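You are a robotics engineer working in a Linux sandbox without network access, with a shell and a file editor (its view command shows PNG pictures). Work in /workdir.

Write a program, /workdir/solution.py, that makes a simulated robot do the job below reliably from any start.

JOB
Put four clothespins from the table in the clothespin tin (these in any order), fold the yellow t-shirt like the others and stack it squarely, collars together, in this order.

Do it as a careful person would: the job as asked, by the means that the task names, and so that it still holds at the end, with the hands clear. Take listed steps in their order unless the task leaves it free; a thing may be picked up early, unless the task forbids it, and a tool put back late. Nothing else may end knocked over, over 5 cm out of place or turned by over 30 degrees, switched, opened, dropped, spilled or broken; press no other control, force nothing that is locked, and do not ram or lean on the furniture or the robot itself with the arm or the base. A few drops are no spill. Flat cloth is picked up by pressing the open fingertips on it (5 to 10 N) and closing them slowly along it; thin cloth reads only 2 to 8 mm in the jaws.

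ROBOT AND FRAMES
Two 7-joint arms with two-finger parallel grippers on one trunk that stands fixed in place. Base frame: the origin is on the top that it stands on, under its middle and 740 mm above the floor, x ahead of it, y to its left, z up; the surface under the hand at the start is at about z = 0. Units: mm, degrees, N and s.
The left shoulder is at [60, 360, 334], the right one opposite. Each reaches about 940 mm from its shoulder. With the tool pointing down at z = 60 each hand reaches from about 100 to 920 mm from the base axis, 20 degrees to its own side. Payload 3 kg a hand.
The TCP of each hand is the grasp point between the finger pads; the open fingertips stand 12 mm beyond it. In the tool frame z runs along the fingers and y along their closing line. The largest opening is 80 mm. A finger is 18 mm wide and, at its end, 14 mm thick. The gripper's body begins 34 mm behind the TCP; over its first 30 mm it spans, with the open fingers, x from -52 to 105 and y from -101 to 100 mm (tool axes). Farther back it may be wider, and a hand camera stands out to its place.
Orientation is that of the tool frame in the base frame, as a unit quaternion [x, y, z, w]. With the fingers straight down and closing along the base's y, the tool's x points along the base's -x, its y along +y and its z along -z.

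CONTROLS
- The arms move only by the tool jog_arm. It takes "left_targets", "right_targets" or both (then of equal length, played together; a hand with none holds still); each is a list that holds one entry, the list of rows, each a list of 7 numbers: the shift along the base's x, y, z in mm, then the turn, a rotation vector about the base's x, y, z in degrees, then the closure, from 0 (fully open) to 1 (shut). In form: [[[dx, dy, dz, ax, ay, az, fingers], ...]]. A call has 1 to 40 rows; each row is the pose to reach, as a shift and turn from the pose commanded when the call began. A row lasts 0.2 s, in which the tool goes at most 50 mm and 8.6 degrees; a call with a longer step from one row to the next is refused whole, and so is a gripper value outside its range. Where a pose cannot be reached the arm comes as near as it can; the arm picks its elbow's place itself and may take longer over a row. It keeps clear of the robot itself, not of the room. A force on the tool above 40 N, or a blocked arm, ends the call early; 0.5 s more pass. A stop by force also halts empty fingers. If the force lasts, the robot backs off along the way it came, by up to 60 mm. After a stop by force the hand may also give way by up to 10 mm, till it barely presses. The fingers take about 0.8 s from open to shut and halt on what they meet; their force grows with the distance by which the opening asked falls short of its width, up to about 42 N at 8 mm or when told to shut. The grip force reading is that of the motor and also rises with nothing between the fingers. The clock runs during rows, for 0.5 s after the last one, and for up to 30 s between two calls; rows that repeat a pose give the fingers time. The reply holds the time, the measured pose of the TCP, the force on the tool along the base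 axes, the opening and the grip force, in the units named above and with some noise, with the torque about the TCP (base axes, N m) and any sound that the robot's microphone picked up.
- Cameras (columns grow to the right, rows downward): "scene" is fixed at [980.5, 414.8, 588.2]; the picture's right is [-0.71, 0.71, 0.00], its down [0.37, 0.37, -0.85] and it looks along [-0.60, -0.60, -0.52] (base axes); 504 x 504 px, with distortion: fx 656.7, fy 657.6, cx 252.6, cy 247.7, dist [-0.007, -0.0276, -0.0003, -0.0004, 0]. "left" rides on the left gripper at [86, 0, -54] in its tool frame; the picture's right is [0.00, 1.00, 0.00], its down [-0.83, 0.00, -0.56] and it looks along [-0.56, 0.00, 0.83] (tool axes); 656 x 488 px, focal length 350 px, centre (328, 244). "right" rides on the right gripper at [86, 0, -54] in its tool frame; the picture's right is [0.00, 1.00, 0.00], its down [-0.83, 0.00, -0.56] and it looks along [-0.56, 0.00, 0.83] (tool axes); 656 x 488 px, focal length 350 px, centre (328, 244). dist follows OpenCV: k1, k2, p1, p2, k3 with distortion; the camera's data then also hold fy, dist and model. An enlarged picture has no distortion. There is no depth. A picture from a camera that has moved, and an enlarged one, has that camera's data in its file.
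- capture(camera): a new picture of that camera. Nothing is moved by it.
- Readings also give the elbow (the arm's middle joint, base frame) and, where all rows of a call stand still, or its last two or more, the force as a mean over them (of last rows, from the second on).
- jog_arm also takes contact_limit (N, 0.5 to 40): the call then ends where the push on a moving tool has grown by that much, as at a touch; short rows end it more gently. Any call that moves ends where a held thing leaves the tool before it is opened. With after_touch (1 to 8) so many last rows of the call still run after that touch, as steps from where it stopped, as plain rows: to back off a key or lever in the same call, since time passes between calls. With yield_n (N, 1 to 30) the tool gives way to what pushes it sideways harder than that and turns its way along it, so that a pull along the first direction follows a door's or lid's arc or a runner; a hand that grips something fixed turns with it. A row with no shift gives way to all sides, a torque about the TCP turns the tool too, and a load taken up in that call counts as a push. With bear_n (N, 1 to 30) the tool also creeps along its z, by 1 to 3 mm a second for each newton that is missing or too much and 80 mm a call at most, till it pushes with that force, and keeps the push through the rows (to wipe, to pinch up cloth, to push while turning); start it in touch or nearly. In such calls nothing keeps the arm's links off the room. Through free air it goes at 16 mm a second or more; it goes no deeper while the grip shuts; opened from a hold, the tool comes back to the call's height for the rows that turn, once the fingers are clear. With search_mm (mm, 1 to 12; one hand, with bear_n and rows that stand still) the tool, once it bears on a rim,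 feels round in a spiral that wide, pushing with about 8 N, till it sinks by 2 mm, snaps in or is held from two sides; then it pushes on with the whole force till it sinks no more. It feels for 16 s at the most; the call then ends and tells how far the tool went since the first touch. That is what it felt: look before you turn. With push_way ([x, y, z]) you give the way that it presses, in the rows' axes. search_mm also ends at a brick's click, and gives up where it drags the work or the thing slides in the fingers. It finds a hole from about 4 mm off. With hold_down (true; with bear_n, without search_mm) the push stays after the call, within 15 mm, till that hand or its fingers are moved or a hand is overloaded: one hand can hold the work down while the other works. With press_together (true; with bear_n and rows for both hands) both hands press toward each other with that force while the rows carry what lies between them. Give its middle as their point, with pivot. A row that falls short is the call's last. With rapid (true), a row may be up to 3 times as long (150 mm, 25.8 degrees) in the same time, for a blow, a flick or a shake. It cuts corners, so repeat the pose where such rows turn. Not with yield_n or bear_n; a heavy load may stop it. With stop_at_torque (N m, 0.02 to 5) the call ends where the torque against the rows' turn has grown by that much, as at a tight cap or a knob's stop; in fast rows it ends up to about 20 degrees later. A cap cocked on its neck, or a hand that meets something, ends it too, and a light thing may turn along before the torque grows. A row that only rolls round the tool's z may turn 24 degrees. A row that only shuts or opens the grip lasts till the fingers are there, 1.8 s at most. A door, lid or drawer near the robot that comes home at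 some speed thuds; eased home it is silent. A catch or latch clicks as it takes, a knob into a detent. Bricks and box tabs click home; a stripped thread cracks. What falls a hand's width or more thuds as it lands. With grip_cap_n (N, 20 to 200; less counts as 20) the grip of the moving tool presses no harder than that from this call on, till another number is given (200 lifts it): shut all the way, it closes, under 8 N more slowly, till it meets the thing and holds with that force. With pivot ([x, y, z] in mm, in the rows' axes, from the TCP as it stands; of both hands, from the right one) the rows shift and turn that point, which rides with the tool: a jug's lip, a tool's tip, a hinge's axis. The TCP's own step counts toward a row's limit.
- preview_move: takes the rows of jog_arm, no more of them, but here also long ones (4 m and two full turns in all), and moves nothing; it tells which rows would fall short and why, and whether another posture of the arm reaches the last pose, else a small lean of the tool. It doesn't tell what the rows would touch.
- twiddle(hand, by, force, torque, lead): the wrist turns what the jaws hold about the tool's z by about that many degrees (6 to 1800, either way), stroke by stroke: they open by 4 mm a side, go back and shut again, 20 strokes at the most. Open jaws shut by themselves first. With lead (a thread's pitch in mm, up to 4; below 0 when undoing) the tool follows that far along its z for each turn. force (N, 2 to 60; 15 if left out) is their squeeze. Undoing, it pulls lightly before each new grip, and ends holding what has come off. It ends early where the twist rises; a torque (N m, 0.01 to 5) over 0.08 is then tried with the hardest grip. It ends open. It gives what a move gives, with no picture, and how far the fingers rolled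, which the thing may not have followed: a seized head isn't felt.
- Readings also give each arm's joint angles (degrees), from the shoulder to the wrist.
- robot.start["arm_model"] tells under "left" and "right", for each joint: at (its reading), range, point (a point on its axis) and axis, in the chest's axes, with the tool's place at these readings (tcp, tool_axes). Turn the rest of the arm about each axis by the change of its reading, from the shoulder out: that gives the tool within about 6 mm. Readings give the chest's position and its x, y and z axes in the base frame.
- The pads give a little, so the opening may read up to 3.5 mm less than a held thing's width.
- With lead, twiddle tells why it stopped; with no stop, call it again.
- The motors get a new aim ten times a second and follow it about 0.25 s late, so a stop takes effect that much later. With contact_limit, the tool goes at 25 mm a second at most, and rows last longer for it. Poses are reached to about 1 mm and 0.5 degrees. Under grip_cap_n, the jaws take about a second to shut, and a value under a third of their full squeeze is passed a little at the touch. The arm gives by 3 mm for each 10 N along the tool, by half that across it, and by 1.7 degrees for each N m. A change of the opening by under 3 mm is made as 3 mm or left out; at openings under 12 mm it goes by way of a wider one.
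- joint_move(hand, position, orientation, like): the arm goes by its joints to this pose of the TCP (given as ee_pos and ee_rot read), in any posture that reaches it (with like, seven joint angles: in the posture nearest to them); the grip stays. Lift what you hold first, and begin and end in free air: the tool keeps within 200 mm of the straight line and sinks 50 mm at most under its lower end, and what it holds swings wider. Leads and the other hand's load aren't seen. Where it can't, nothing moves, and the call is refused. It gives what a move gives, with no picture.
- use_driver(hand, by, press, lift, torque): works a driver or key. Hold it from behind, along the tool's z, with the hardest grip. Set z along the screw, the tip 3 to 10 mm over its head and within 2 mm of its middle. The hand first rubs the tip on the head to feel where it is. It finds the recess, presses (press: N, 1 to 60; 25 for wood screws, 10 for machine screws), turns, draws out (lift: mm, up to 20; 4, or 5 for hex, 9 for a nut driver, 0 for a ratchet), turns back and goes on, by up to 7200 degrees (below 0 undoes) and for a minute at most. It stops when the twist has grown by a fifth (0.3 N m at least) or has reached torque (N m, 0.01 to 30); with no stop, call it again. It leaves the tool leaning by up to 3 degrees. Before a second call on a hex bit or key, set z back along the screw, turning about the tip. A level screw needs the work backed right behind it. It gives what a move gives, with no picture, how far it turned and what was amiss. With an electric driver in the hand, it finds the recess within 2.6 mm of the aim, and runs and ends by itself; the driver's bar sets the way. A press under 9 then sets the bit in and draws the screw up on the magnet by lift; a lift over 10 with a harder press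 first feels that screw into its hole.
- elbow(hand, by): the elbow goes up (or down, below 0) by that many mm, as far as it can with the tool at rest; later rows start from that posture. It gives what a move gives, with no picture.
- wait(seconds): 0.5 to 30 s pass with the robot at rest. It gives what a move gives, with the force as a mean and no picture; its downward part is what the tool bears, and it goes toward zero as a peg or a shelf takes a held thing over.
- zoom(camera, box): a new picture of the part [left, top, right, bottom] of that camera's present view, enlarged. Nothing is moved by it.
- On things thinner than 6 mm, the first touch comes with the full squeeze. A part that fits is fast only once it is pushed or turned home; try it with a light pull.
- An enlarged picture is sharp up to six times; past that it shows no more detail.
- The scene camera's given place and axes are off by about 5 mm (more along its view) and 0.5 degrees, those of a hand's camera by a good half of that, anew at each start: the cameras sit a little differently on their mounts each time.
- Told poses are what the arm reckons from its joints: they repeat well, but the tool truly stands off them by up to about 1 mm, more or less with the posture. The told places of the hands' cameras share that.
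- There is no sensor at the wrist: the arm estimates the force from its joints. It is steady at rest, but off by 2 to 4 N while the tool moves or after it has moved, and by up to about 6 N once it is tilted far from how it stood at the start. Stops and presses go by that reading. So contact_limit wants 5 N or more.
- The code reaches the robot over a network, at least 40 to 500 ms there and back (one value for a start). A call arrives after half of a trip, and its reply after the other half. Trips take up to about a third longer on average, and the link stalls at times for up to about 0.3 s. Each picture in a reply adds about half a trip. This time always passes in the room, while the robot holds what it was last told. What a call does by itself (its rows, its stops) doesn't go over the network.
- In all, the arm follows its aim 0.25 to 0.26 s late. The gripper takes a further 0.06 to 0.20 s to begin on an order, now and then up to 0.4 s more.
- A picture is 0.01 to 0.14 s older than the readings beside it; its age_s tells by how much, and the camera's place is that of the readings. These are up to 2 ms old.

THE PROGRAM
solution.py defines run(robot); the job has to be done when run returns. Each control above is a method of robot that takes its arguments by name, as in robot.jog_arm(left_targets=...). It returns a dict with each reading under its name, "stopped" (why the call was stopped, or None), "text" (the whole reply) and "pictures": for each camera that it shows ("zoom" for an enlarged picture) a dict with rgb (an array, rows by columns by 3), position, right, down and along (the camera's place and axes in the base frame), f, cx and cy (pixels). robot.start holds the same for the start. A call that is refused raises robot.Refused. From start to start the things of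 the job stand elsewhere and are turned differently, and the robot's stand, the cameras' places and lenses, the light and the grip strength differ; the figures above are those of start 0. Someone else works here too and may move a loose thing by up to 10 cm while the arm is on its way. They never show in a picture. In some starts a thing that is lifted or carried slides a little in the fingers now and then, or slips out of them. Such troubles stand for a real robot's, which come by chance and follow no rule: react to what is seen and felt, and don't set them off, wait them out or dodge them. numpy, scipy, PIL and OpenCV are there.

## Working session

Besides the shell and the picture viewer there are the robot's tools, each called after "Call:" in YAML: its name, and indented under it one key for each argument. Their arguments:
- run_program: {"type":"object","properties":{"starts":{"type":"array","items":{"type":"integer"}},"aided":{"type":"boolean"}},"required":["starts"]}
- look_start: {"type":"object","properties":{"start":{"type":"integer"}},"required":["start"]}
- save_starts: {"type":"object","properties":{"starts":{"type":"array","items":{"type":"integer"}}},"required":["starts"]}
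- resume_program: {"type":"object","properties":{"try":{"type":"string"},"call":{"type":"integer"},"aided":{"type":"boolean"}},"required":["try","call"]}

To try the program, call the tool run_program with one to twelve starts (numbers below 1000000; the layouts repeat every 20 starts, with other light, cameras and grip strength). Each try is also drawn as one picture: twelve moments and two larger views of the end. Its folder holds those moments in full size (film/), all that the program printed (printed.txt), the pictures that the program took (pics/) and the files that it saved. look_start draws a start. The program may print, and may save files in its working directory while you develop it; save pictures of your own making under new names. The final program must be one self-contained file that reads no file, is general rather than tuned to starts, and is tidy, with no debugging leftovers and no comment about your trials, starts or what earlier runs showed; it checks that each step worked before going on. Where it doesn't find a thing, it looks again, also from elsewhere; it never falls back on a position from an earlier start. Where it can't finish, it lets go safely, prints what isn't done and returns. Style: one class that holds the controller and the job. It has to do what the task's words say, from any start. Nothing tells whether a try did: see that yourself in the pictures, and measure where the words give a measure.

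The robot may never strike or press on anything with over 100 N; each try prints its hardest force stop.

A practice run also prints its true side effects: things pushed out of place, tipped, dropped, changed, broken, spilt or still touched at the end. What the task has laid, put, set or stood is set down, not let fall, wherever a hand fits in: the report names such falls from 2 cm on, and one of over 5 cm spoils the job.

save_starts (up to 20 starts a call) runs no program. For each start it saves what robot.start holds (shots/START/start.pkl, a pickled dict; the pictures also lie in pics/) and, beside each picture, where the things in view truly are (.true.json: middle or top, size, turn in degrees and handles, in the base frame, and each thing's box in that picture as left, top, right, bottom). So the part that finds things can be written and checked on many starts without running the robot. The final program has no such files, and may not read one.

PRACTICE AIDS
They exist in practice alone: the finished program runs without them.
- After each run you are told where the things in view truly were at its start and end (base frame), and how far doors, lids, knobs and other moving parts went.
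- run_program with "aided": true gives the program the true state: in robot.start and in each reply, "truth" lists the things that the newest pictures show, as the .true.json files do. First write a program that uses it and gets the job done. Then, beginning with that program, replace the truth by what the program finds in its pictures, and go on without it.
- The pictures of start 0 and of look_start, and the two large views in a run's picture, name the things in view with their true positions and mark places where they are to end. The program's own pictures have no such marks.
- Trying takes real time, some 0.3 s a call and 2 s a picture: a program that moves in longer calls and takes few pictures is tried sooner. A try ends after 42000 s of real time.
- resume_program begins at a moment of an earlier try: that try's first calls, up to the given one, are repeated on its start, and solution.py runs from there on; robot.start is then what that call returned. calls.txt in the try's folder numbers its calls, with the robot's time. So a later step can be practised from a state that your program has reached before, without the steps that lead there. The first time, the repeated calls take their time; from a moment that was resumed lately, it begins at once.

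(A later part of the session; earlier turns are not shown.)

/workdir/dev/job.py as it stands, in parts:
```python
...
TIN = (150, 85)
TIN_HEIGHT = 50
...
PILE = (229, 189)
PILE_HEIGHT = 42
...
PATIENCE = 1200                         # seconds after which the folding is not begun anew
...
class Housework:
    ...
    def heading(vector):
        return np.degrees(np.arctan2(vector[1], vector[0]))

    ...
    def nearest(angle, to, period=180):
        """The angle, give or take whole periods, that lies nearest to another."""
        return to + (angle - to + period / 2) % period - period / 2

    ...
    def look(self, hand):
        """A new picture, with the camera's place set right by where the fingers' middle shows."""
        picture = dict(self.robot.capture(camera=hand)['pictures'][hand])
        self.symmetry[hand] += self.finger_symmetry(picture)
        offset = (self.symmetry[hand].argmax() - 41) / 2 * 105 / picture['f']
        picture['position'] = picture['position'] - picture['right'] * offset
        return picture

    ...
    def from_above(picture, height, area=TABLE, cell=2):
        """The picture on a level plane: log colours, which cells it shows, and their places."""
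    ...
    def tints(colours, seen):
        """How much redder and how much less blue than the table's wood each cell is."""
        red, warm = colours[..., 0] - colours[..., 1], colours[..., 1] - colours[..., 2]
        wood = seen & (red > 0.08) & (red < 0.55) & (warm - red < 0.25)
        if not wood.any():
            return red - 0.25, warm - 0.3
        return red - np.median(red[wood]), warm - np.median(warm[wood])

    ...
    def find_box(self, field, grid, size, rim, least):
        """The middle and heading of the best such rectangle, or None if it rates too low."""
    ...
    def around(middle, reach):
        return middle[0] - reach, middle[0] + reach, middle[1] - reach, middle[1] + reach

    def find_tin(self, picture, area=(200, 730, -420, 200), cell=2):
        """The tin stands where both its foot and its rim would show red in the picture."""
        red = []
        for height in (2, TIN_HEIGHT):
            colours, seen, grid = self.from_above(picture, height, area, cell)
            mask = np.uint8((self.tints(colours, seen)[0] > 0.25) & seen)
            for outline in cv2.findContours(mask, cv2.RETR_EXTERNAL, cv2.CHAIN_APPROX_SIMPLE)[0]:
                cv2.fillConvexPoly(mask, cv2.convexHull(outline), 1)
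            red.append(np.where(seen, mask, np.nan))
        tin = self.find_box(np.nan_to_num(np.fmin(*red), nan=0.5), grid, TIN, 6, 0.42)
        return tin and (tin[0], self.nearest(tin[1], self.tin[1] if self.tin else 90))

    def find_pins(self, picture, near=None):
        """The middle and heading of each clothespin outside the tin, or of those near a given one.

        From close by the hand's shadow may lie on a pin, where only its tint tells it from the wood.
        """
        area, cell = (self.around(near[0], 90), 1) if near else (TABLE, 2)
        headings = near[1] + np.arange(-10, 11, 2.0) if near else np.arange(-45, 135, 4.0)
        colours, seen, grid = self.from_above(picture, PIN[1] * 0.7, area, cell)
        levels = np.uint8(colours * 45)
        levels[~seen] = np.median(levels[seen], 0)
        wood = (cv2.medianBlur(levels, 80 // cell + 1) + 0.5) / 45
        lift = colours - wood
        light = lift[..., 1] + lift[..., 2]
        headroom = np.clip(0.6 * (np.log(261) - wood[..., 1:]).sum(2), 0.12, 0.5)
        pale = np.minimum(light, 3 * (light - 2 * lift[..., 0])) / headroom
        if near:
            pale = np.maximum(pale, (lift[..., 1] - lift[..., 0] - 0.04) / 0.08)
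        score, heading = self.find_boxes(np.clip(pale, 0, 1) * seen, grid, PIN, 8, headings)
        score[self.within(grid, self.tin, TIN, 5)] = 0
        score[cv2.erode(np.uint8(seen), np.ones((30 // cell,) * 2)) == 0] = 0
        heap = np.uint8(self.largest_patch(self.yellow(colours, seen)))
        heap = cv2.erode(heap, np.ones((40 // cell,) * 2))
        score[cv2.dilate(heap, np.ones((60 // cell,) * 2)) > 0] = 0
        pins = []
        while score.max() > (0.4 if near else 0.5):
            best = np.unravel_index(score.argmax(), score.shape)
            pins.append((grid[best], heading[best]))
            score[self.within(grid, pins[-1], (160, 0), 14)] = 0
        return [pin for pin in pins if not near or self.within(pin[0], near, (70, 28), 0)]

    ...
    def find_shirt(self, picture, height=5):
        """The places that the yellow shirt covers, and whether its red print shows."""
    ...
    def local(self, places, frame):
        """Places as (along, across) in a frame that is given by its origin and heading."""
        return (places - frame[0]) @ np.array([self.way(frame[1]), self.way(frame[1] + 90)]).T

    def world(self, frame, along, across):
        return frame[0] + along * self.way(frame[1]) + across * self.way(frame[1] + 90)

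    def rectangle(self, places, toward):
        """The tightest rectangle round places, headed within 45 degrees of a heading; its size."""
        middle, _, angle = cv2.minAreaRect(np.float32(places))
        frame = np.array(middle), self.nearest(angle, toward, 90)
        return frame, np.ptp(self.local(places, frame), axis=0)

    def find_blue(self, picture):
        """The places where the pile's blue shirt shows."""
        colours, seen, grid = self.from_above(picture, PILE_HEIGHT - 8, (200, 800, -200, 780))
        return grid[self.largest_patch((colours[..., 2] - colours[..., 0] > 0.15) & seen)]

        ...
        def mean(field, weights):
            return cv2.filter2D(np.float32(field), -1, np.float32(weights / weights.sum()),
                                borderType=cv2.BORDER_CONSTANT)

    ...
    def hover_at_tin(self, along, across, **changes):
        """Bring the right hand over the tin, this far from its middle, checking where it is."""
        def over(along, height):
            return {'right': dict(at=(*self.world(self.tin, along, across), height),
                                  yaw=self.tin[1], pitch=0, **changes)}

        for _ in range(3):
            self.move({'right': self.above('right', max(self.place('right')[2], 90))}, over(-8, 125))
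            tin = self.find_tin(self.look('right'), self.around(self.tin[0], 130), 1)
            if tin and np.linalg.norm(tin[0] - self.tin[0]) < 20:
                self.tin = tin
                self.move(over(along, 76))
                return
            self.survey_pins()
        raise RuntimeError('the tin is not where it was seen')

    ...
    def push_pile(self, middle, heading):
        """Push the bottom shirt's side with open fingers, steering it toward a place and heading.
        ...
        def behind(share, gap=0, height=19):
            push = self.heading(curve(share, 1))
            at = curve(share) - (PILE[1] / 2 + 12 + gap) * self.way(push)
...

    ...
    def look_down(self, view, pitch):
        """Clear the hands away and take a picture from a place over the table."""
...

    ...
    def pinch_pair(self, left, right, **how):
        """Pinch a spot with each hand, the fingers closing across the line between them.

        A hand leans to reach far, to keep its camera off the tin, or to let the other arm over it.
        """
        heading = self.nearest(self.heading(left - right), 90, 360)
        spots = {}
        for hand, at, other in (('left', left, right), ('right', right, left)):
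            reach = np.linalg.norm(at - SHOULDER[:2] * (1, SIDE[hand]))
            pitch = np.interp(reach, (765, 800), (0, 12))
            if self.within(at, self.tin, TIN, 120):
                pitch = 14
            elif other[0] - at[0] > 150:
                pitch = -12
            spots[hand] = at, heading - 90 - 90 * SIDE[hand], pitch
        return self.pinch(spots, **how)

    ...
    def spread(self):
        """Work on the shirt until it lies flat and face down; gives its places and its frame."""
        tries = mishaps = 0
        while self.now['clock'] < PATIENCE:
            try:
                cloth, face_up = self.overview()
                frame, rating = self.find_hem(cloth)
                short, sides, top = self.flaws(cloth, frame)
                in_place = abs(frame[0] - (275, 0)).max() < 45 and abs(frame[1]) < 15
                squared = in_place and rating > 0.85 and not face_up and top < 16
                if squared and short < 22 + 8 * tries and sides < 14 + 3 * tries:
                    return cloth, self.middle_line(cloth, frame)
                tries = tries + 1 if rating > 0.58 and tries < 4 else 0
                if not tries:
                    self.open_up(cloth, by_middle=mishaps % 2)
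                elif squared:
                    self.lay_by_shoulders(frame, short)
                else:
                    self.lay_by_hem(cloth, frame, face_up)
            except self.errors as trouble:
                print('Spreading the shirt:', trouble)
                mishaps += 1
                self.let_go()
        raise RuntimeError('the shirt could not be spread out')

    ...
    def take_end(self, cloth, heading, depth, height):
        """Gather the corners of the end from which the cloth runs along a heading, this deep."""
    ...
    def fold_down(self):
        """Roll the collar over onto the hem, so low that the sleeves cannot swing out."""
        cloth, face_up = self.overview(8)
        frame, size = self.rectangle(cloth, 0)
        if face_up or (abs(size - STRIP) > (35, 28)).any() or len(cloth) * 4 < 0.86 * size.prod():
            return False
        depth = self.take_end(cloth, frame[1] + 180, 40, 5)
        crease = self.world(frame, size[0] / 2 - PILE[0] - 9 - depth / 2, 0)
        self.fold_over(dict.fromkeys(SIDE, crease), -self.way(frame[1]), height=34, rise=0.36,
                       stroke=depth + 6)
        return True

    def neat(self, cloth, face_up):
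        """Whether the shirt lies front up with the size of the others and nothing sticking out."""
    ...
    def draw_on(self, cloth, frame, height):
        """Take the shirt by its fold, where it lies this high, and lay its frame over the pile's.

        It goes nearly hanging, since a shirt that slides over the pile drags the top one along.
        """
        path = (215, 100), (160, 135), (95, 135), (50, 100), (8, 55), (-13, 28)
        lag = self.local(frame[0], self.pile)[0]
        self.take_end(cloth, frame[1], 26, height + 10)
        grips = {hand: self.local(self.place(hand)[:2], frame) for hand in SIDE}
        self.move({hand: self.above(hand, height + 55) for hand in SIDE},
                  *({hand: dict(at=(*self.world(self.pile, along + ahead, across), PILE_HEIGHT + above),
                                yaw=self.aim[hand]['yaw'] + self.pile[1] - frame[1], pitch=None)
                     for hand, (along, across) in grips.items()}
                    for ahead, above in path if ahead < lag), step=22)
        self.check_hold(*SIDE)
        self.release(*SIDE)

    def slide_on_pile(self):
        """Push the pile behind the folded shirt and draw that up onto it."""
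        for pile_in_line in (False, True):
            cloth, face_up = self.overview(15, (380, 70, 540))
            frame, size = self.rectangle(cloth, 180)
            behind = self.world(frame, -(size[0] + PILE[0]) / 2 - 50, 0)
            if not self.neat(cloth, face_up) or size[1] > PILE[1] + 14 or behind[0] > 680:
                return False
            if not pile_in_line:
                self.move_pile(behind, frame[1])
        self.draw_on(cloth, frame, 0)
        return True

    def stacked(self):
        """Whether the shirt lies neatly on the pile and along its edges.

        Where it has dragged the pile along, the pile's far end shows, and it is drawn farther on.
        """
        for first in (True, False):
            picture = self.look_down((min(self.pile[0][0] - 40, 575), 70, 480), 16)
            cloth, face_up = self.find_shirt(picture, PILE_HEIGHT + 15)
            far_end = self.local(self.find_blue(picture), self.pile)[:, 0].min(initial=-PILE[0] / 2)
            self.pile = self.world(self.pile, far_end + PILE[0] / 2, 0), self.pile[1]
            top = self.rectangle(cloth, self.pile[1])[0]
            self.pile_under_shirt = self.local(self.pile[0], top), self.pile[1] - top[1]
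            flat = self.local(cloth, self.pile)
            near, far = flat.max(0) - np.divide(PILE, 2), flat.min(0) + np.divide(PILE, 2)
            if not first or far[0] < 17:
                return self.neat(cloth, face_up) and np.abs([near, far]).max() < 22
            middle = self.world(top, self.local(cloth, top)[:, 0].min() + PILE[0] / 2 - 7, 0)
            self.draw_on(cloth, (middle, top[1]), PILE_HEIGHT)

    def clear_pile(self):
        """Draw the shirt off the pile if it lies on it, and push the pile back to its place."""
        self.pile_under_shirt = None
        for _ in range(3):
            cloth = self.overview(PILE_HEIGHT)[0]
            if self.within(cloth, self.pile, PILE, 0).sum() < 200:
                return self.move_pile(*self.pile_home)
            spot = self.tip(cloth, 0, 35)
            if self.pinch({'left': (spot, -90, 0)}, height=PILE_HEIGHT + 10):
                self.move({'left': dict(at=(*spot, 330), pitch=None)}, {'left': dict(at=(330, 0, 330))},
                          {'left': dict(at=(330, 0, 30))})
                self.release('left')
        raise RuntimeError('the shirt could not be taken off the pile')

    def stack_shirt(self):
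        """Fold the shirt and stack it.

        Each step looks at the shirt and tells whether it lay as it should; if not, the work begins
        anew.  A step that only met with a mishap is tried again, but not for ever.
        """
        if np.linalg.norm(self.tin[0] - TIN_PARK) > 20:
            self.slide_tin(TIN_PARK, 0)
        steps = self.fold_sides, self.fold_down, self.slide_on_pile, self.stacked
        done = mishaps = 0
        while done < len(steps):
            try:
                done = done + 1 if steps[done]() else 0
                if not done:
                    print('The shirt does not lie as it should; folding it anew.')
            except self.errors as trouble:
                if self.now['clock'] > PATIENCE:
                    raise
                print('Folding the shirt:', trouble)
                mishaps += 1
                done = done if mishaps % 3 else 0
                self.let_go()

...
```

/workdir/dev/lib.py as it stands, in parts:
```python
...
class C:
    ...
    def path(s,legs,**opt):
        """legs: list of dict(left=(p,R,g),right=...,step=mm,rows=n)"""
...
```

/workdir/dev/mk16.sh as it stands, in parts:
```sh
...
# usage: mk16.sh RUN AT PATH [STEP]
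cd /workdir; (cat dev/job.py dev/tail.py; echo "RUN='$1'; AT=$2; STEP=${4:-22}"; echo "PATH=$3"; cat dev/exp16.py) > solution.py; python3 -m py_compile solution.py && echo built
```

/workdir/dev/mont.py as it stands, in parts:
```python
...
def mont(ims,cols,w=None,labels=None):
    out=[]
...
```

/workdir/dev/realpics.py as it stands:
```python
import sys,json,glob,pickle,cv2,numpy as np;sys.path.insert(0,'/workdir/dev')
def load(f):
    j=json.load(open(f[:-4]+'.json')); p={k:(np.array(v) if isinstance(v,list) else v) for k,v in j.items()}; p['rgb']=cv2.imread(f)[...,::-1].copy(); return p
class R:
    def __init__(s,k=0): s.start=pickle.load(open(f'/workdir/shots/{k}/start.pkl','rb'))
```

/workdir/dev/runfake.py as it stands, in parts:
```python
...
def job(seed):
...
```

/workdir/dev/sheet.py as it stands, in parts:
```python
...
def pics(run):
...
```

```bash
cd /workdir; ls shots; grep -l "folded green" -r shots --include=*.json | head -30; grep -h -o '{[^{}]*folded \(green\|blue\)[^{}]*}' -r shots --include=*.json | cut -c1-260 | head -40
```

```text
0
1
10
11
12
13
14
15
16
17
18
19
2
3
4
5
6
7
8
9
shots/11/pics/000_scene.true.json
shots/11/pics/000_right.true.json
shots/11/pics/000_left.true.json
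shots/19/pics/000_scene.true.json
shots/19/pics/000_right.true.json
shots/19/pics/000_left.true.json
shots/0/pics/000_scene.true.json
shots/0/pics/000_right.true.json
shots/0/pics/000_left.true.json
shots/12/pics/000_scene.true.json
shots/12/pics/000_right.true.json
shots/12/pics/000_left.true.json
{"name": "folded blue t-shirt", "centre": [489.0, 493.0, 31.0], "size": [189.0, 229.0, 21.0], "yaw": 119.0, "tilt": 0, "foot_top_z": [21.0, 42.0], "box": [56, 484, 183, 509]}
{"name": "folded blue t-shirt", "centre": [489.0, 493.0, 31.0], "size": [189.0, 229.0, 21.0], "yaw": 119.0, "tilt": 0, "foot_top_z": [21.0, 42.0]}
{"name": "folded blue t-shirt", "centre": [489.0, 493.0, 31.0], "size": [189.0, 229.0, 21.0], "yaw": 119.0, "tilt": 0, "foot_top_z": [21.0, 42.0], "box": [571, 0, 656, 68]}
{"name": "folded blue t-shirt", "centre": [551.0, 457.0, 31.0], "size": [189.0, 229.0, 21.0], "yaw": 75.0, "tilt": 0, "foot_top_z": [21.0, 42.0], "box": [470, 282, 514, 378]}
{"name": "folded green t-shirt", "centre": [541.0, 457.0, 10.0], "size": [189.0, 229.0, 21.0], "yaw": 72.0, "tilt": 0, "foot_top_z": [-2.0, 22.0], "box": [466, 287, 514, 384]}
{"name": "folded blue t-shirt", "centre": [551.0, 457.0, 31.0], "size": [189.0, 229.0, 21.0], "yaw": 75.0, "tilt": 0, "foot_top_z": [21.0, 42.0]}
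{"name": "folded green t-shirt", "centre": [541.0, 457.0, 10.0], "size": [189.0, 229.0, 21.0], "yaw": 72.0, "tilt": 0, "foot_top_z": [-2.0, 22.0]}
{"name": "folded blue t-shirt", "centre": [551.0, 457.0, 31.0], "size": [189.0, 229.0, 21.0], "yaw": 75.0, "tilt": 0, "foot_top_z": [21.0, 42.0], "box": [466, 0, 656, 131]}
{"name": "folded green t-shirt", "centre": [541.0, 457.0, 10.0], "size": [189.0, 229.0, 21.0], "yaw": 72.0, "tilt": 0, "foot_top_z": [-2.0, 22.0], "box": [454, 0, 502, 78]}
{"name": "folded blue t-shirt", "centre": [487.0, 453.0, 31.0], "size": [189.0, 229.0, 21.0], "yaw": 78.0, "tilt": 0, "foot_top_z": [21.0, 42.0], "box": [7, 495, 47, 506]}
{"name": "folded green t-shirt", "centre": [478.0, 454.0, 10.0], "size": [189.0, 229.0, 21.0], "yaw": 75.0, "tilt": 0, "foot_top_z": [-2.0, 22.0]}
{"name": "folded blue t-shirt", "centre": [487.0, 453.0, 31.0], "size": [189.0, 229.0, 21.0], "yaw": 78.0, "tilt": 0, "foot_top_z": [21.0, 42.0]}
{"name": "folded green t-shirt", "centre": [478.0, 454.0, 10.0], "size": [189.0, 229.0, 21.0], "yaw": 75.0, "tilt": 0, "foot_top_z": [-2.0, 22.0]}
{"name": "folded blue t-shirt", "centre": [487.0, 453.0, 31.0], "size": [189.0, 229.0, 21.0], "yaw": 78.0, "tilt": 0, "foot_top_z": [21.0, 42.0], "box": [542, 0, 656, 109]}
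{"name": "folded green t-shirt", "centre": [478.0, 454.0, 10.0], "size": [189.0, 229.0, 21.0], "yaw": 75.0, "tilt": 0, "foot_top_z": [-2.0, 22.0], "box": [526, 0, 575, 68]}
{"name": "folded blue t-shirt", "centre": [486.0, 478.0, 31.0], "size": [189.0, 229.0, 21.0], "yaw": 67.0, "tilt": 0, "foot_top_z": [21.0, 42.0]}
{"name": "folded green t-shirt", "centre": [477.0, 474.0, 10.0], "size": [189.0, 229.0, 21.0], "yaw": 65.0, "tilt": 0, "foot_top_z": [-2.0, 22.0]}
{"name": "folded blue t-shirt", "centre": [486.0, 478.0, 31.0], "size": [189.0, 229.0, 21.0], "yaw": 67.0, "tilt": 0, "foot_top_z": [21.0, 42.0]}
{"name": "folded green t-shirt", "centre": [477.0, 474.0, 10.0], "size": [189.0, 229.0, 21.0], "yaw": 65.0, "tilt": 0, "foot_top_z": [-2.0, 22.0]}
{"name": "folded blue t-shirt", "centre": [486.0, 478.0, 31.0], "size": [189.0, 229.0, 21.0], "yaw": 67.0, "tilt": 0, "foot_top_z": [21.0, 42.0], "box": [512, 0, 656, 224]}
{"name": "folded green t-shirt", "centre": [477.0, 474.0, 10.0], "size": [189.0, 229.0, 21.0], "yaw": 65.0, "tilt": 0, "foot_top_z": [-2.0, 22.0], "box": [501, 0, 632, 162]}
{"name": "folded blue t-shirt", "centre": [548.0, 510.0, 31.0], "size": [189.0, 229.0, 21.0], "yaw": 99.0, "tilt": 0, "foot_top_z": [21.0, 42.0], "box": [130, 161, 231, 207]}
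{"name": "folded green t-shirt", "centre": [537.0, 499.0, 10.0], "size": [189.0, 229.0, 21.0], "yaw": 97.0, "tilt": 0, "foot_top_z": [-2.0, 22.0], "box": [130, 188, 231, 216]}
{"name": "folded blue t-shirt", "centre": [548.0, 510.0, 31.0], "size": [189.0, 229.0, 21.0], "yaw": 99.0, "tilt": 0, "foot_top_z": [21.0, 42.0]}
{"name": "folded green t-shirt", "centre": [537.0, 499.0, 10.0], "size": [189.0, 229.0, 21.0], "yaw": 97.0, "tilt": 0, "foot_top_z": [-2.0, 22.0]}
{"name": "folded blue t-shirt", "centre": [548.0, 510.0, 31.0], "size": [189.0, 229.0, 21.0], "yaw": 99.0, "tilt": 0, "foot_top_z": [21.0, 42.0], "box": [543, 0, 656, 180]}
{"name": "folded green t-shirt", "centre": [537.0, 499.0, 10.0], "size": [189.0, 229.0, 21.0], "yaw": 97.0, "tilt": 0, "foot_top_z": [-2.0, 22.0], "box": [525, 0, 573, 166]}
```

```bash
cd /workdir; python3 - <<'E'
s=open('dev/job.py').read()
def rep(a,b):
    global s
    assert s.count(a)==1,a
    s=s.replace(a,b)
rep('''        """The tin stands where both its foot and its rim would show red in the picture."""
''','''        """The tin stands where both its foot and its rim would show red in the picture.

        Gaps in the red are closed, since a pin in the fingers may hide the tin's middle.
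        """
''')
rep('''            mask = np.uint8((self.tints(colours, seen)[0] > 0.25) & seen)
''','''            mask = np.uint8((self.tints(colours, seen)[0] > 0.25) & seen)
            mask = cv2.morphologyEx(mask, cv2.MORPH_OPEN, np.ones((3, 3)))
            mask = cv2.morphologyEx(mask, cv2.MORPH_CLOSE, np.ones((60 // cell + 1,) * 2))
''')
rep('''            pitch = np.interp(reach, (765, 800), (0, 12))
''','''            if reach > 815:
                raise RuntimeError('that part of the shirt is out of reach')
            pitch = np.interp(reach, (765, 800), (0, 12))
''')
rep("rating > 0.85","rating > 0.98")
rep('''        depth = self.take_end(cloth, frame[1] + 180, 40, 5)
''','''        along = self.local(cloth, frame)[:, 0]
        hem, collar = (cloth[abs(along - end * (size[0] / 2 - 55)) < 35].mean(0) for end in (-1, 1))
        frame = frame[0], self.heading(collar - hem)
        depth = self.take_end(cloth, frame[1] + 180, 40, 5)
''')
rep('''        """Push the pile behind the folded shirt and draw that up onto it."""
''','''        """Push the pile behind the folded shirt and draw that up onto it.

        A shirt whose halves lie askew is wider than the pile; it passes only when time runs short.
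        """
        widest = PILE[1] + np.interp(self.now['clock'], (PATIENCE / 2, PATIENCE), (1, 14))
''')
rep("size[1] > PILE[1] + 14 or behind[0] > 680","size[1] > widest + 4 * pile_in_line or behind[0] > 680")
rep("(8, 55), (-13, 28)","(12, 55), (-9, 28)")
a=s.index("    def stacked(self):"); b=s.index("    def clear_pile(self):")
s=s[:a]+'''    def stacked(self):
        """Whether the shirt lies neatly on the pile and along its edges, in one of two views.

        Where it has dragged the pile along, the pile's far end shows, and it is drawn farther on.
        """
        for first in (True, False):
            picture = (self.look_down((min(self.pile[0][0] - 40, 575), 70, 480), 16) if first
                       else self.look_down((480, 70, 590), 24))
            cloth, face_up = self.find_shirt(picture, PILE_HEIGHT + 15)
            blue = self.find_blue(picture)
            far_end = self.local(blue, self.pile)[:, 0].min(initial=-PILE[0] / 2)
            self.pile = self.world(self.pile, far_end + PILE[0] / 2, 0), self.pile[1]
            top = self.rectangle(cloth, self.pile[1])[0]
            self.pile_under_shirt = self.local(self.pile[0], top), self.pile[1] - top[1]
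            flat = self.local(cloth, self.pile)
            near, far = flat.max(0) - np.divide(PILE, 2), flat.min(0) + np.divide(PILE, 2)
            if first and far[0] > 17:
                middle = self.world(top, self.local(cloth, top)[:, 0].min() + PILE[0] / 2 - 7, 0)
                self.draw_on(cloth, (middle, top[1]), PILE_HEIGHT)
            elif self.neat(cloth, face_up) and np.abs([near, far]).max() < 22 and len(blue) * 4 < 6000:
                return True
        return False

'''+s[b:]
open('dev/job.py','w').write(s)
E
cat > /tmp/z2.py <<'E'
import sys,re,glob,cv2,numpy as np;sys.path.insert(0,'/workdir/dev')
from sheet import pics
from realpics import load
np.set_printoptions(precision=0,suppress=True,linewidth=220)
def mk(f):
    G={};exec(open(f).read(),G);H=G['Housework'];return H.__new__(H)
new,old=mk('dev/job.py'),mk('dev/job_v7.py')
n=0;worst=0
for run in sorted(glob.glob('runs/017_*')+glob.glob('runs/020_*')):
    L={int(l.split()[0][1:]):l for l in open(run+'/printed.txt') if l.startswith('#')}
    for k,f in pics(run.split('/')[-1]):
        who=L[k].split()[1]
        if who not in('hover_at_tin','survey_pins','slide_tin'): continue
        p=load(f); new.tin=old.tin=None
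        if who=='hover_at_tin':
            at=np.array(re.search(r'R\[([^\]]*)\]',L[k-1]).group(1).split(),float)[:2]
            args=(new.around(at,140),1)
        else: args=()
        a,b=old.find_tin(p,*args),new.find_tin(p,*args); n+=1
        if a is None or b is None: print(run,k,who,a,b); continue
        d=np.linalg.norm(a[0]-b[0])
        if d>2.9 or abs(a[1]-b[1])>2: print(run,k,who,a,b)
print(n)
E
OMP_NUM_THREADS=1 python3 /tmp/z2.py
```

```text
runs/020_start160 21 hover_at_tin None (array([ 394., -163.]), np.float64(90.0))
runs/020_start160 23 survey_pins None None
runs/020_start160 27 hover_at_tin None (array([ 394., -163.]), np.float64(89.0))
runs/020_start160 29 survey_pins None None
runs/020_start160 31 survey_pins (array([ 392., -168.]), np.float64(90.0)) None
runs/020_start160 33 hover_at_tin None (array([ 394., -163.]), np.float64(90.0))
runs/020_start160 35 survey_pins None None
runs/020_start160 37 survey_pins (array([ 394., -168.]), np.float64(90.0)) None
runs/020_start168 10 hover_at_tin (array([ 447., -151.]), np.float64(92.0)) (array([ 450., -150.]), np.float64(95.0))
135
```

```bash
cd /workdir; cat > /tmp/z3.py <<'E'
exec(open('/tmp/z2.py').read().split('n=0;')[0])
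from mont import mont
ims=[]
for run,k,at in (('020_start168',10,(446,-150)),('020_start160',21,(392,-165))):
    p=load(dict(pics(run))[k])
    for h in (2,50):
        c,seen,g=new.from_above(p,h,new.around(np.array(at),130),1)
        m=np.uint8((new.tints(c,seen)[0]>0.25)&seen)
        ims+=[np.uint8(np.clip(np.exp(c)-6,0,255))[...,::-1].copy(),np.dstack([m*255]*3)]
cv2.imwrite('/tmp/a.png',mont(ims,4,400,['']*8))
E
rm -f /tmp/a.png; python3 /tmp/z3.py
```

```text
(no output)
```

View /tmp/a.png

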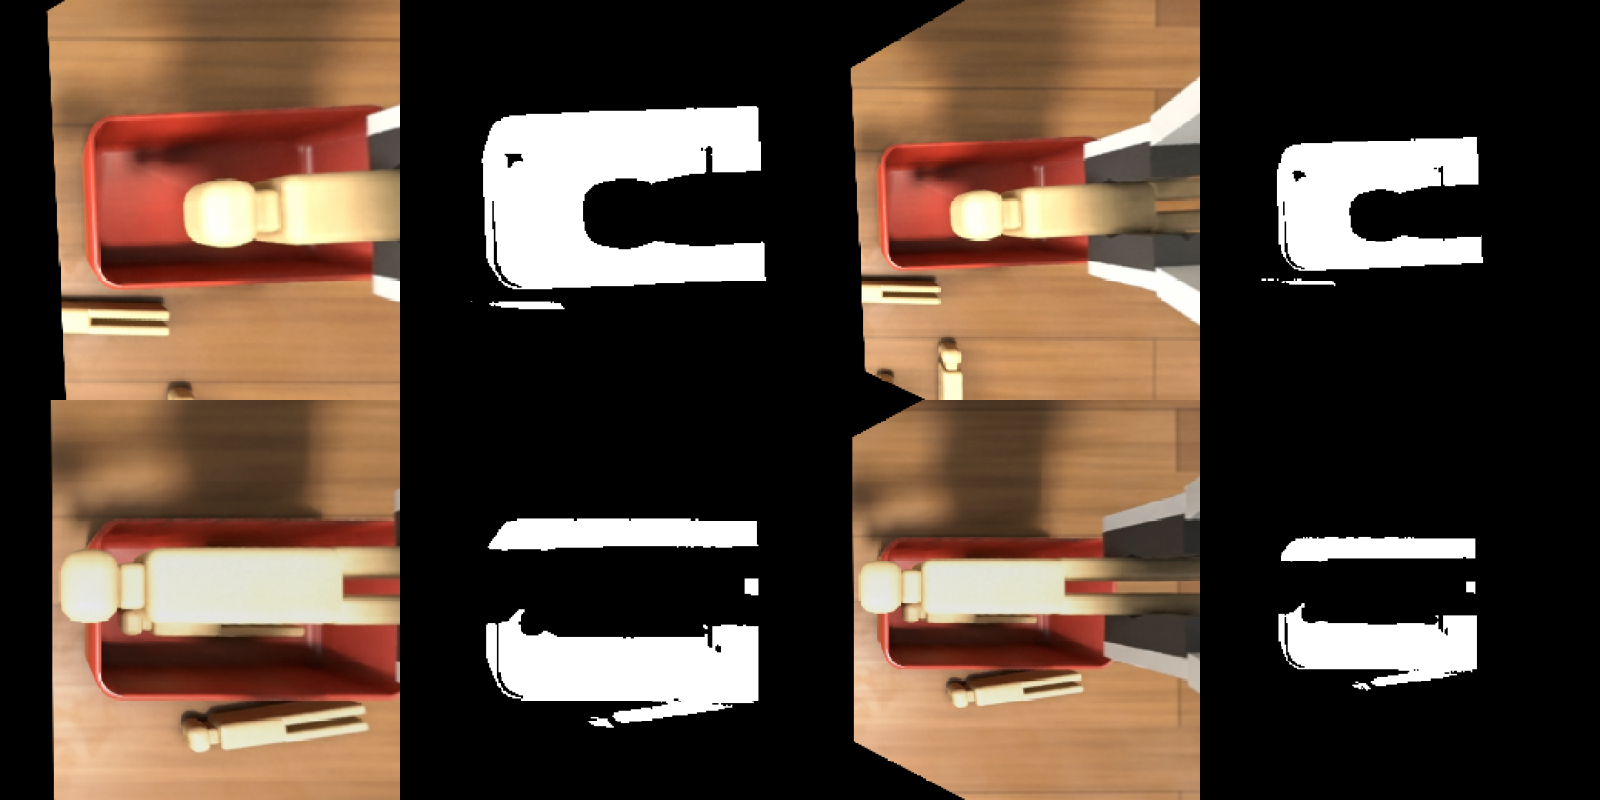

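```bash
cd /workdir; python3 - <<'E'
s=open('dev/job.py').read()
a='''            mask = cv2.morphologyEx(mask, cv2.MORPH_OPEN, np.ones((3, 3)))
            mask = cv2.morphologyEx(mask, cv2.MORPH_CLOSE, np.ones((60 // cell + 1,) * 2))
'''
b='''            for change, size in ((cv2.MORPH_OPEN, 7), (cv2.MORPH_CLOSE, 61)):
                mask = cv2.morphologyEx(mask, change, np.ones((size // cell | 1,) * 2))
'''
assert s.count(a)==1
open('dev/job.py','w').write(s.replace(a,b))
E
export OMP_NUM_THREADS=1; sed -i 's/d>2.9 or abs(a\[1\]-b\[1\])>2/d>1.5 or abs(a[1]-b[1])>1/' /tmp/z2.py; python3 /tmp/z2.py; (time timeout 500 python3 dev/runfake.py exp13 "[0,8]" pins) 2>&1 | tail -20
```

```text
runs/017_start145 10 hover_at_tin (array([ 376., -224.]), np.float64(110.0)) (array([ 374., -218.]), np.float64(111.0))
runs/017_start145 21 hover_at_tin (array([ 381., -223.]), np.float64(111.0)) (array([ 378., -215.]), np.float64(111.0))
runs/017_start145 32 hover_at_tin (array([ 378., -224.]), np.float64(111.0)) (array([ 376., -218.]), np.float64(111.0))
runs/017_start145 43 hover_at_tin (array([ 379., -224.]), np.float64(111.0)) (array([ 376., -217.]), np.float64(111.0))
runs/017_start145 50 hover_at_tin (array([ 378., -224.]), np.float64(110.0)) (array([ 377., -221.]), np.float64(110.0))
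runs/017_start146 21 hover_at_tin (array([ 389., -232.]), np.float64(122.0)) (array([ 386., -230.]), np.float64(125.0))
runs/017_start146 43 hover_at_tin (array([ 390., -232.]), np.float64(123.0)) (array([ 388., -230.]), np.float64(125.0))
runs/017_start154 51 hover_at_tin (array([ 427., -199.]), np.float64(71.0)) (array([ 427., -198.]), np.float64(73.0))
runs/020_start160 21 hover_at_tin None (array([ 395., -162.]), np.float64(89.0))
runs/020_start160 23 survey_pins None None
runs/020_start160 27 hover_at_tin None (array([ 395., -162.]), np.float64(89.0))
runs/020_start160 29 survey_pins None None
runs/020_start160 31 survey_pins (array([ 392., -168.]), np.float64(90.0)) None
runs/020_start160 33 hover_at_tin None (array([ 396., -162.]), np.float64(88.0))
runs/020_start160 35 survey_pins None None
runs/020_start160 37 survey_pins (array([ 394., -168.]), np.float64(90.0)) None
runs/020_start160 39 survey_pins (array([ 394., -168.]), np.float64(90.0)) (array([ 394., -170.]), np.float64(90.0))
runs/020_start160 77 slide_tin (array([ 366., -350.]), np.float64(0.0)) (array([ 366., -348.]), np.float64(0.0))
runs/020_start160 79 survey_pins (array([ 366., -352.]), np.float64(0.0)) (array([ 366., -354.]), np.float64(0.0))
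runs/020_start160 92 survey_pins (array([ 366., -352.]), np.float64(0.0)) (array([ 366., -354.]), np.float64(0.0))
runs/020_start166 10 hover_at_tin (array([ 386., -232.]), np.float64(122.0)) (array([ 382., -227.]), np.float64(123.0))
runs/020_start166 21 hover_at_tin (array([ 389., -230.]), np.float64(123.0)) (array([ 384., -224.]), np.float64(124.0))
runs/020_start166 32 hover_at_tin (array([ 389., -230.]), np.float64(123.0)) (array([ 385., -225.]), np.float64(123.0))
runs/020_start166 43 hover_at_tin (array([ 391., -230.]), np.float64(122.0)) (array([ 386., -224.]), np.float64(123.0))
runs/020_start166 50 hover_at_tin (array([ 393., -229.]), np.float64(124.0)) (array([ 389., -223.]), np.float64(124.0))
runs/020_start168 10 hover_at_tin (array([ 447., -151.]), np.float64(92.0)) (array([ 447., -149.]), np.float64(93.0))
runs/020_start168 21 hover_at_tin (array([ 451., -153.]), np.float64(93.0)) (array([ 450., -145.]), np.float64(95.0))
runs/020_start168 32 hover_at_tin (array([ 449., -151.]), np.float64(92.0)) (array([ 449., -149.]), np.float64(94.0))
runs/020_start173 31 hover_at_tin (array([ 439., -245.]), np.float64(95.0)) (array([ 439., -243.]), np.float64(95.0))
runs/020_start175 2 survey_pins (array([ 394., -220.]), np.float64(57.0)) (array([ 392., -222.]), np.float64(57.0))
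135
PIN 54 [ 520. -226.] 91 0.0 True
END 112.5

18 tin right [470. -88.  52.]
19 tin right [470. -88.  52.]
55 slack right -4 [ 358. -337.  125.] {'j6': 21, 'j7': 4, 'd': 211}
62 slack right -4 [ 358. -386.  125.] {'j6': 21, 'j7': -5, 'd': 211}
--- 0 t=111 cost 13min
PIN 8 [ 654. -132.] 15 0.0 True
PIN 19 [ 638. -238.] -5 28.0 True
PIN 30 [ 636. -194.] 3 0.0 True
PIN 54 [ 468. -126.] 99 0.0 True
END 110.9

55 slack right -4 [ 358. -337.  125.] {'j6': 21, 'j7': 4, 'd': 211}
62 slack right -4 [ 358. -386.  125.] {'j6': 21, 'j7': -5, 'd': 211}

real	0m5.408s
user	0m9.684s
sys	0m0.420s
```

```bash
cd /workdir; cat dev/runfake.py; cat dev/exp10.py; export OMP_NUM_THREADS=1; (time timeout 560 python3 dev/runfake.py exp10 "[2,4]") 2>&1 | grep -v '^#' | tail -50 | cut -c1-180
```

```text
import sys,io,contextlib,traceback,pickle;sys.path.insert(0,'/workdir/dev')
import cv2; cv2.setNumThreads(1)
from fake import *
from mont import mont
from multiprocessing import Pool
src=''.join(open(f'/workdir/dev/{f}.py').read() for f in ('job','tail',sys.argv[1]))
open('/tmp/fakesol.py','w').write(src); G={}; exec(compile(src,'/tmp/fakesol.py','exec'),G)
pins=len(sys.argv)>3
def job(seed):
    r=Fake(seed,pins=pins); o=io.StringIO()
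    with contextlib.redirect_stdout(o):
        try: G['Exp'](G['Logged'](r)).run(pins)
        except BaseException: traceback.print_exc(file=o)
    open(f'/tmp/fake{seed}.txt','w').write(o.getvalue()); pickle.dump((r.pics,r.c.x),open(f'/tmp/fake{seed}.pkl','wb'))
    print(f'--- {seed} t={r.t:.0f} cost {r.cost/60:.0f}min\n'+'\n'.join(l for l in o.getvalue().split('\n') if not l.startswith('#')),*[f'{n} {m}' for n,_,m in r.notes],sep='\n',flush=True)
    return [(f'{seed}:{n}',p[:360,:,::-1]) for n,p in r.pics]
with Pool(2) as p: R=sum(p.map(job,eval(sys.argv[2]),1),[])
cv2.imwrite('/tmp/a.png',mont([p for n,p in R],6,320,[n for n,p in R]))


class OutOfTime(BaseException):
    pass


class Exp(Housework):
    LIMIT = 1700

    def jog(self, rows, **options):
        if self.now['clock'] > self.LIMIT: raise OutOfTime
        return super().jog(rows, **options)

    def find_hem(self, cloth):
        fr, sc = super().find_hem(cloth); print('HEM', self.robot.n, fr, round(float(sc), 2), np.round(self.flaws(cloth, fr)), 'area', len(cloth) * 4); return fr, sc

    def middle_line(self, cloth, frame):
        fr = super().middle_line(cloth, frame); print('MIDDLE', fr[0], round(float(fr[1]), 1)); return fr

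    def find_shirt(self, *a):
        cloth, up = super().find_shirt(*a); fr, size = self.rectangle(cloth, 180)
        print('SHIRT', self.robot.n, 't', self.now['clock'], 'up', up, 'rect', fr[0], round(float(fr[1])), size, round(len(cloth) * 4 / size.prod(), 2)); return cloth, up

    def look_at_pile(self):
        super().look_at_pile(); print('PILE', self.robot.n, self.pile[0], round(float(self.pile[1])))

    def fold_side(self, cloth, frame, hand, crease):
        flat = self.local(cloth, frame)[:, ::-1]
        print('REACH', hand, round(crease), np.array([self.edge(flat, along) for along in range(30, 371, 20)])); return super().fold_side(cloth, frame, hand, crease)

    def neat(self, cloth, up):
        r = super().neat(cloth, up); print('NEAT', r); return r

    def stacked(self):
        r = super().stacked(); print('STACK', r, self.pile_under_shirt); return r

    def draw_on(self, cloth, frame, height):
        print('DRAW', self.robot.n, frame[0], round(float(frame[1])), height, 'pile', self.pile[0]); super().draw_on(cloth, frame, height)

    def take_pin(self, pin, shift):
        r = super().take_pin(pin, shift); print('PIN', self.robot.n, pin[0], round(float(pin[1])), shift, r); return r

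    def run(self, pins=True):
        try:
            if not pins:
                self.tin = TIN_PARK, 0; self.fill_tin = lambda: None; self.slide_tin = lambda *a: None
            super().run(); print('END', self.now['clock'])
        except OutOfTime:
            print('OUT OF TIME')
        except Exception:
            import traceback; traceback.print_exc(file=sys.stdout)


def run(robot):
    Exp(Logged(robot)).run()


Exp9 = Exp


class Exp(Exp9):
    def fold_sides(self):
        if self.pile_home: self.clear_pile()
        self.count = getattr(self, 'count', 0) + 1
        if self.count > 2: raise OutOfTime
        return True

    def fold_down(self):
        r = self.robot.r
        U = r.c.UV; u, v, z = U[:, 0].copy(), U[:, 1].copy(), 4.5 - U[:, 2] * 1.6
        for s, h in ((1, 12), (-1, 17)):
            m = u * s > 92; u[m] = s * 184 - u[m]; z[m] = h - z[m]
            m = u * s < -85; m &= U[:, 0] * s > 92; u[m] = -s * 85
        m = v > 228; v[m] = 440 - v[m]; z[m] = 36 - z[m]
        r.c.x[:, :2] = self.local(np.c_[v, u], (0, r.rs.uniform(-5, 5))) + (200, 0); r.c.x[:, 2] = z; r.awake = 1.5
        return True

    def stacked(self):
        return super().stacked() and (self.count > 1 or self.robot.r.seed % 2 == 0)
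--- 2 t=129 cost 17min
SHIRT 3 t 4.6 up True rect [309.   4.] 182 [215. 181.] 0.93
NEAT True
PILE 5 [525. 510.] 171
PILE 12 [583.  11.] 182
SHIRT 15 t 47.9 up True rect [309.   4.] 182 [215. 181.] 0.93
NEAT True
DRAW 15 [309.   4.] 182 0 pile [583.  11.]
SHIRT 22 t 68.3 up True rect [589.  10.] 183 [215. 183.] 0.93
NEAT True
STACK True (array([ 6., -2.]), np.float64(-1.328102946281433))
SHIRT 24 t 69.6 up True rect [589.   9.] 182 [215. 183.] 0.93
PILE 24 [584.  11.] 181
SHIRT 33 t 101.0 up True rect [552. 241.] 194 [215. 185.] 0.92
PILE 33 [546. 241.] 193
SHIRT 40 t 126.6 up True rect [534. 506.] 173 [215. 184.] 0.92
PILE 40 [528. 508.] 172
END 129.3

--- 4 t=145 cost 19min
SHIRT 3 t 4.6 up True rect [310. -11.] 173 [213. 183.] 0.94
NEAT True
PILE 5 [550. 543.] 164
PILE 12 [580. -46.] 173
SHIRT 15 t 53.9 up True rect [310. -11.] 173 [213. 183.] 0.94
NEAT True
DRAW 15 [310. -11.] 173 0 pile [580. -46.]
SHIRT 22 t 74.7 up True rect [584. -43.] 177 [217. 184.] 0.93
NEAT True
STACK True (array([3., 3.]), np.float64(-4.5224609375))
SHIRT 24 t 76.0 up True rect [585. -43.] 176 [216. 185.] 0.93
PILE 24 [581. -47.] 172
SHIRT 33 t 112.0 up True rect [560. 233.] 194 [215. 186.] 0.92
PILE 33 [557. 229.] 190
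SHIRT 40 t 142.0 up True rect [558. 544.] 170 [216. 186.] 0.92
PILE 40 [555. 541.] 165
END 144.7


real	0m10.225s
user	0m19.529s
sys	0m0.128s
```

```bash
cd /workdir; python3 - <<'E'
s=open('dev/job.py').read()
a=s.index("    def find_tin("); b=s.index("    def find_pins(")
s=s[:a]+'''    def find_tin(self, picture, near=None):
        """The tin stands where both its foot and its rim would show red in the picture.

        Near its known place the large red parts are joined, since a held pin may hide its middle.
        """
        area, cell = (self.around(near[0], 130), 1) if near else ((200, 730, -420, 200), 2)
        red = []
        for height in (2, TIN_HEIGHT):
            colours, seen, grid = self.from_above(picture, height, area, cell)
            mask = np.uint8((self.tints(colours, seen)[0] > 0.25) & seen)
            outlines = list(cv2.findContours(mask, cv2.RETR_EXTERNAL, cv2.CHAIN_APPROX_SIMPLE)[0])
            large = [outline for outline in outlines if cv2.contourArea(outline) > 900]
            if near and large:
                outlines.append(np.vstack(large))
            for outline in outlines:
                cv2.fillConvexPoly(mask, cv2.convexHull(outline), 1)
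            red.append(np.where(seen, mask, np.nan))
        tin = self.find_box(np.nan_to_num(np.fmin(*red), nan=0.5), grid, TIN, 6, 0.42)
        return tin and (tin[0], self.nearest(tin[1], self.tin[1] if self.tin else 90))

'''+s[b:]
a="self.find_tin(self.look('right'), self.around(self.tin[0], 130), 1)"
assert s.count(a)==1
s=s.replace(a,"self.find_tin(self.look('right'), self.tin)")
open('dev/job.py','w').write(s)
E
export OMP_NUM_THREADS=1; sed -i 's/args=(new.around(at,140),1)/args=(new.around(at,130),1)/; s/new.find_tin(p,\*args)/new.find_tin(p,(at,0) if args else None)/' /tmp/z2.py; python3 /tmp/z2.py; timeout 500 python3 dev/runfake.py exp13 "[0,8]" pins 2>&1 | grep -E 'PIN|END|Err|Not'
cat > /tmp/z4.py <<'E'
exec(open('/tmp/z2.py').read().split('n=0;')[0])
new.tin=(np.array([365.,-347]),0)
for run in sorted(glob.glob('runs/017_*')+glob.glob('runs/020_*')):
    T=open(run+'/printed.txt').read().split('\n'); P=dict(pics(run.split('/')[-1]))
    for i,l in enumerate(T):
        if l.startswith('STACK'):
            k=int([x for x in T[:i] if x.startswith('SHIRT')][-1].split()[1]); print(run,k,l[:12],len(new.find_blue(load(P[k])))*4)
E
python3 /tmp/z4.py
```

```text
runs/020_start160 21 hover_at_tin None (array([ 394., -164.]), np.float64(90.0))
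runs/020_start160 23 survey_pins None None
runs/020_start160 27 hover_at_tin None (array([ 395., -163.]), np.float64(89.0))
runs/020_start160 29 survey_pins None None
runs/020_start160 33 hover_at_tin None (array([ 395., -163.]), np.float64(89.0))
runs/020_start160 35 survey_pins None None
135
PIN 8 [ 654. -132.] 15 0.0 True
PIN 19 [ 638. -238.] -5 28.0 True
PIN 30 [ 636. -194.] 3 0.0 True
PIN 54 [ 468. -126.] 99 0.0 True
END 110.9
PIN 8 [ 650. -222.] -5 0.0 True
PIN 19 [576. -94.] -17 0.0 True
PIN 30 [ 622. -160.] 3 0.0 True
PIN 54 [ 520. -226.] 91 0.0 True
END 112.5
runs/017_start142 153 STACK True ( 0
runs/017_start143 156 STACK True ( 60
runs/017_start145 143 STACK True ( 0
runs/017_start146 159 STACK False  828
runs/017_start146 281 STACK False  1492
runs/017_start147 157 STACK True ( 48
runs/017_start154 152 STACK True ( 0
runs/020_start160 192 STACK False  0
runs/020_start160 308 STACK True ( 212
runs/020_start164 141 STACK True ( 0
runs/020_start166 153 STACK True ( 88
runs/020_start168 158 STACK True ( 0
runs/020_start173 146 STACK True ( 0
runs/020_start175 227 STACK False  48
runs/020_start175 385 STACK True ( 0
```

```bash
cd /workdir; diff dev/job_v7.py dev/job.py; python3 -m pyflakes dev/job.py 2>&1 | head; awk 'length>110' dev/job.py
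```

```text
272,273c272,277
<     def find_tin(self, picture, area=(200, 730, -420, 200), cell=2):
<         """The tin stands where both its foot and its rim would show red in the picture."""
---
>     def find_tin(self, picture, near=None):
>         """The tin stands where both its foot and its rim would show red in the picture.
> 
>         Near its known place the large red parts are joined, since a held pin may hide its middle.
>         """
>         area, cell = (self.around(near[0], 130), 1) if near else ((200, 730, -420, 200), 2)
278c282,286
<             for outline in cv2.findContours(mask, cv2.RETR_EXTERNAL, cv2.CHAIN_APPROX_SIMPLE)[0]:
---
>             outlines = list(cv2.findContours(mask, cv2.RETR_EXTERNAL, cv2.CHAIN_APPROX_SIMPLE)[0])
>             large = [outline for outline in outlines if cv2.contourArea(outline) > 900]
>             if near and large:
>                 outlines.append(np.vstack(large))
>             for outline in outlines:
490c498
<             tin = self.find_tin(self.look('right'), self.around(self.tin[0], 130), 1)
---
>             tin = self.find_tin(self.look('right'), self.tin)
711a720,721
>             if reach > 815:
>                 raise RuntimeError('that part of the shirt is out of reach')
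843c853
<                 squared = in_place and rating > 0.85 and not face_up and top < 16
---
>                 squared = in_place and rating > 0.98 and not face_up and top < 16
922a933,935
>         along = self.local(cloth, frame)[:, 0]
>         hem, collar = (cloth[abs(along - end * (size[0] / 2 - 55)) < 35].mean(0) for end in (-1, 1))
>         frame = frame[0], self.heading(collar - hem)
943c956
<         path = (215, 100), (160, 135), (95, 135), (50, 100), (8, 55), (-13, 28)
---
>         path = (215, 100), (160, 135), (95, 135), (50, 100), (12, 55), (-9, 28)
956c969,973
<         """Push the pile behind the folded shirt and draw that up onto it."""
---
>         """Push the pile behind the folded shirt and draw that up onto it.
> 
>         A shirt whose halves lie askew is wider than the pile; it passes only when time runs short.
>         """
>         widest = PILE[1] + np.interp(self.now['clock'], (PATIENCE / 2, PATIENCE), (1, 14))
961c978
<             if not self.neat(cloth, face_up) or size[1] > PILE[1] + 14 or behind[0] > 680:
---
>             if not self.neat(cloth, face_up) or size[1] > widest + 4 * pile_in_line or behind[0] > 680:
969c986
<         """Whether the shirt lies neatly on the pile and along its edges.
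---
>         """Whether the shirt lies neatly on the pile and along its edges, in one of two views.
974c991,992
<             picture = self.look_down((min(self.pile[0][0] - 40, 575), 70, 480), 16)
---
>             picture = (self.look_down((min(self.pile[0][0] - 40, 575), 70, 480), 16) if first
>                        else self.look_down((480, 70, 590), 24))
976c994,995
<             far_end = self.local(self.find_blue(picture), self.pile)[:, 0].min(initial=-PILE[0] / 2)
---
>             blue = self.find_blue(picture)
>             far_end = self.local(blue, self.pile)[:, 0].min(initial=-PILE[0] / 2)
982,985c1001,1006
<             if not first or far[0] < 17:
<                 return self.neat(cloth, face_up) and np.abs([near, far]).max() < 22
<             middle = self.world(top, self.local(cloth, top)[:, 0].min() + PILE[0] / 2 - 7, 0)
<             self.draw_on(cloth, (middle, top[1]), PILE_HEIGHT)
---
>             if first and far[0] > 17:
>                 middle = self.world(top, self.local(cloth, top)[:, 0].min() + PILE[0] / 2 - 7, 0)
>                 self.draw_on(cloth, (middle, top[1]), PILE_HEIGHT)
>             elif self.neat(cloth, face_up) and np.abs([near, far]).max() < 22 and len(blue) * 4 < 6000:
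>                 return True
>         return False
python3.13: No module named pyflakes
                self.push_pile(self.world(self.pile, 0, np.copysign(170, self.pile[0][1] - 300)), self.pile[1])
```

```bash
cd /workdir; python3 - <<'E'
s=open('dev/job.py').read()
def rep(a,b):
    global s
    assert s.count(a)==1,a
    s=s.replace(a,b)
rep('''                self.push_pile(self.world(self.pile, 0, np.copysign(170, self.pile[0][1] - 300)), self.pile[1])
''','''                run_up = self.world(self.pile, 0, np.copysign(170, self.pile[0][1] - 300))
                self.push_pile(run_up, self.pile[1])
''')
rep("while self.now['clock'] < PATIENCE:","while self.now['clock'] < PATIENCE + 300:")
rep('''                if not done:
                    print('The shirt does not lie as it should; folding it anew.')
''','''                if not done and self.now['clock'] > PATIENCE:
                    raise RuntimeError('it does not lie neatly')
                if not done:
                    print('The shirt does not lie as it should; folding it anew.')
''')
open('dev/job.py','w').write(s)
E
export OMP_NUM_THREADS=1; timeout 500 python3 dev/runfake.py exp10 "[2,3]" 2>&1 | grep -E 'STACK|END|Err|Not|anew|OUT|Trace'; cat dev/exp14.py dev/exp15.py | grep -n 'class\|def ' | tail -20; (timeout 400 python3 dev/runfake.py exp9 "[1,2]" 2>&1 | grep -E 'HEM|STACK|END|Err|Not|anew|OUT|Trace|Spread|Fold' | cut -c1-150 | tail -40)
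```

```text
STACK True (array([ 6., -2.]), np.float64(-1.328102946281433))
END 129.3
STACK True (array([3., 0.]), np.float64(-0.9302222728729248))
The shirt does not lie as it should; folding it anew.
STACK True (array([3., 2.]), np.float64(-0.21661829948425293))
END 305.5
40:    def take_pin(self, pin, shift):
43:    def run(self, pins=True):
54:def run(robot):
58:class OutOfTime(BaseException):
65:class Exp(Housework):
68:    def jog(self, rows, **options):
72:    def find_hem(self, cloth):
75:    def middle_line(self, cloth, frame):
78:    def find_shirt(self, *a):
82:    def look_at_pile(self):
85:    def fold_side(self, cloth, frame, hand, crease):
89:    def neat(self, cloth, up):
92:    def stacked(self):
95:    def take_pin(self, pin, shift):
98:    def run(self, pins=True):
109:def run(robot):
116:class Exp(Exp9):
117:    def fold_sides(self):
123:    def fold_down(self):
133:    def draw_on(self, cloth, frame, height):
```

```bash
cd /workdir; pkill -f runfake; cat > /tmp/z5.py <<'E'
exec(open('/tmp/z2.py').read().split('n=0;')[0])
new.tin=(np.array([365.,-347]),0)
for a in "142:127 143:127 145:115 146:126 147:131 154:123 160:281 164:114 166:126 168:127 173:119 175:358".split():
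    k,n=a.split(':'); run=sorted(glob.glob(f'runs/*_start{k}'))[-1].split('/')[-1]; p=load(dict(pics(run))[int(n)])
    c=new.find_shirt(p,8); new.overview=lambda *a:c; new.take_end=lambda *a:40
    new.fold_over=lambda cr,inw,**k:print(a,'crease',cr['left'],'heading %.1f'%new.heading(-inw),'rect %.1f'%new.rectangle(c[0],0)[0][1])
    new.fold_down()
E
python3 /tmp/z5.py; cp dev/job.py dev/job_v8.py; cp dev/job.py solution.py; python3 -c "import solution"
```

```text
142:127 crease [419.  18.] heading 3.7 rect 3.8
143:127 crease [448.  -6.] heading -0.9 rect -0.6
145:115 crease [436.  20.] heading 4.9 rect 6.2
Traceback (most recent call last):
  File "/tmp/z5.py", line 4, in <module>
    k,n=a.split(':'); run=sorted(glob.glob(f'runs/*_start{k}'))[-1].split('/')[-1]; p=load(dict(pics(run))[int(n)])
                                                                                           ~~~~~~~~~~~~~~~^^^^^^^^
KeyError: 126
```

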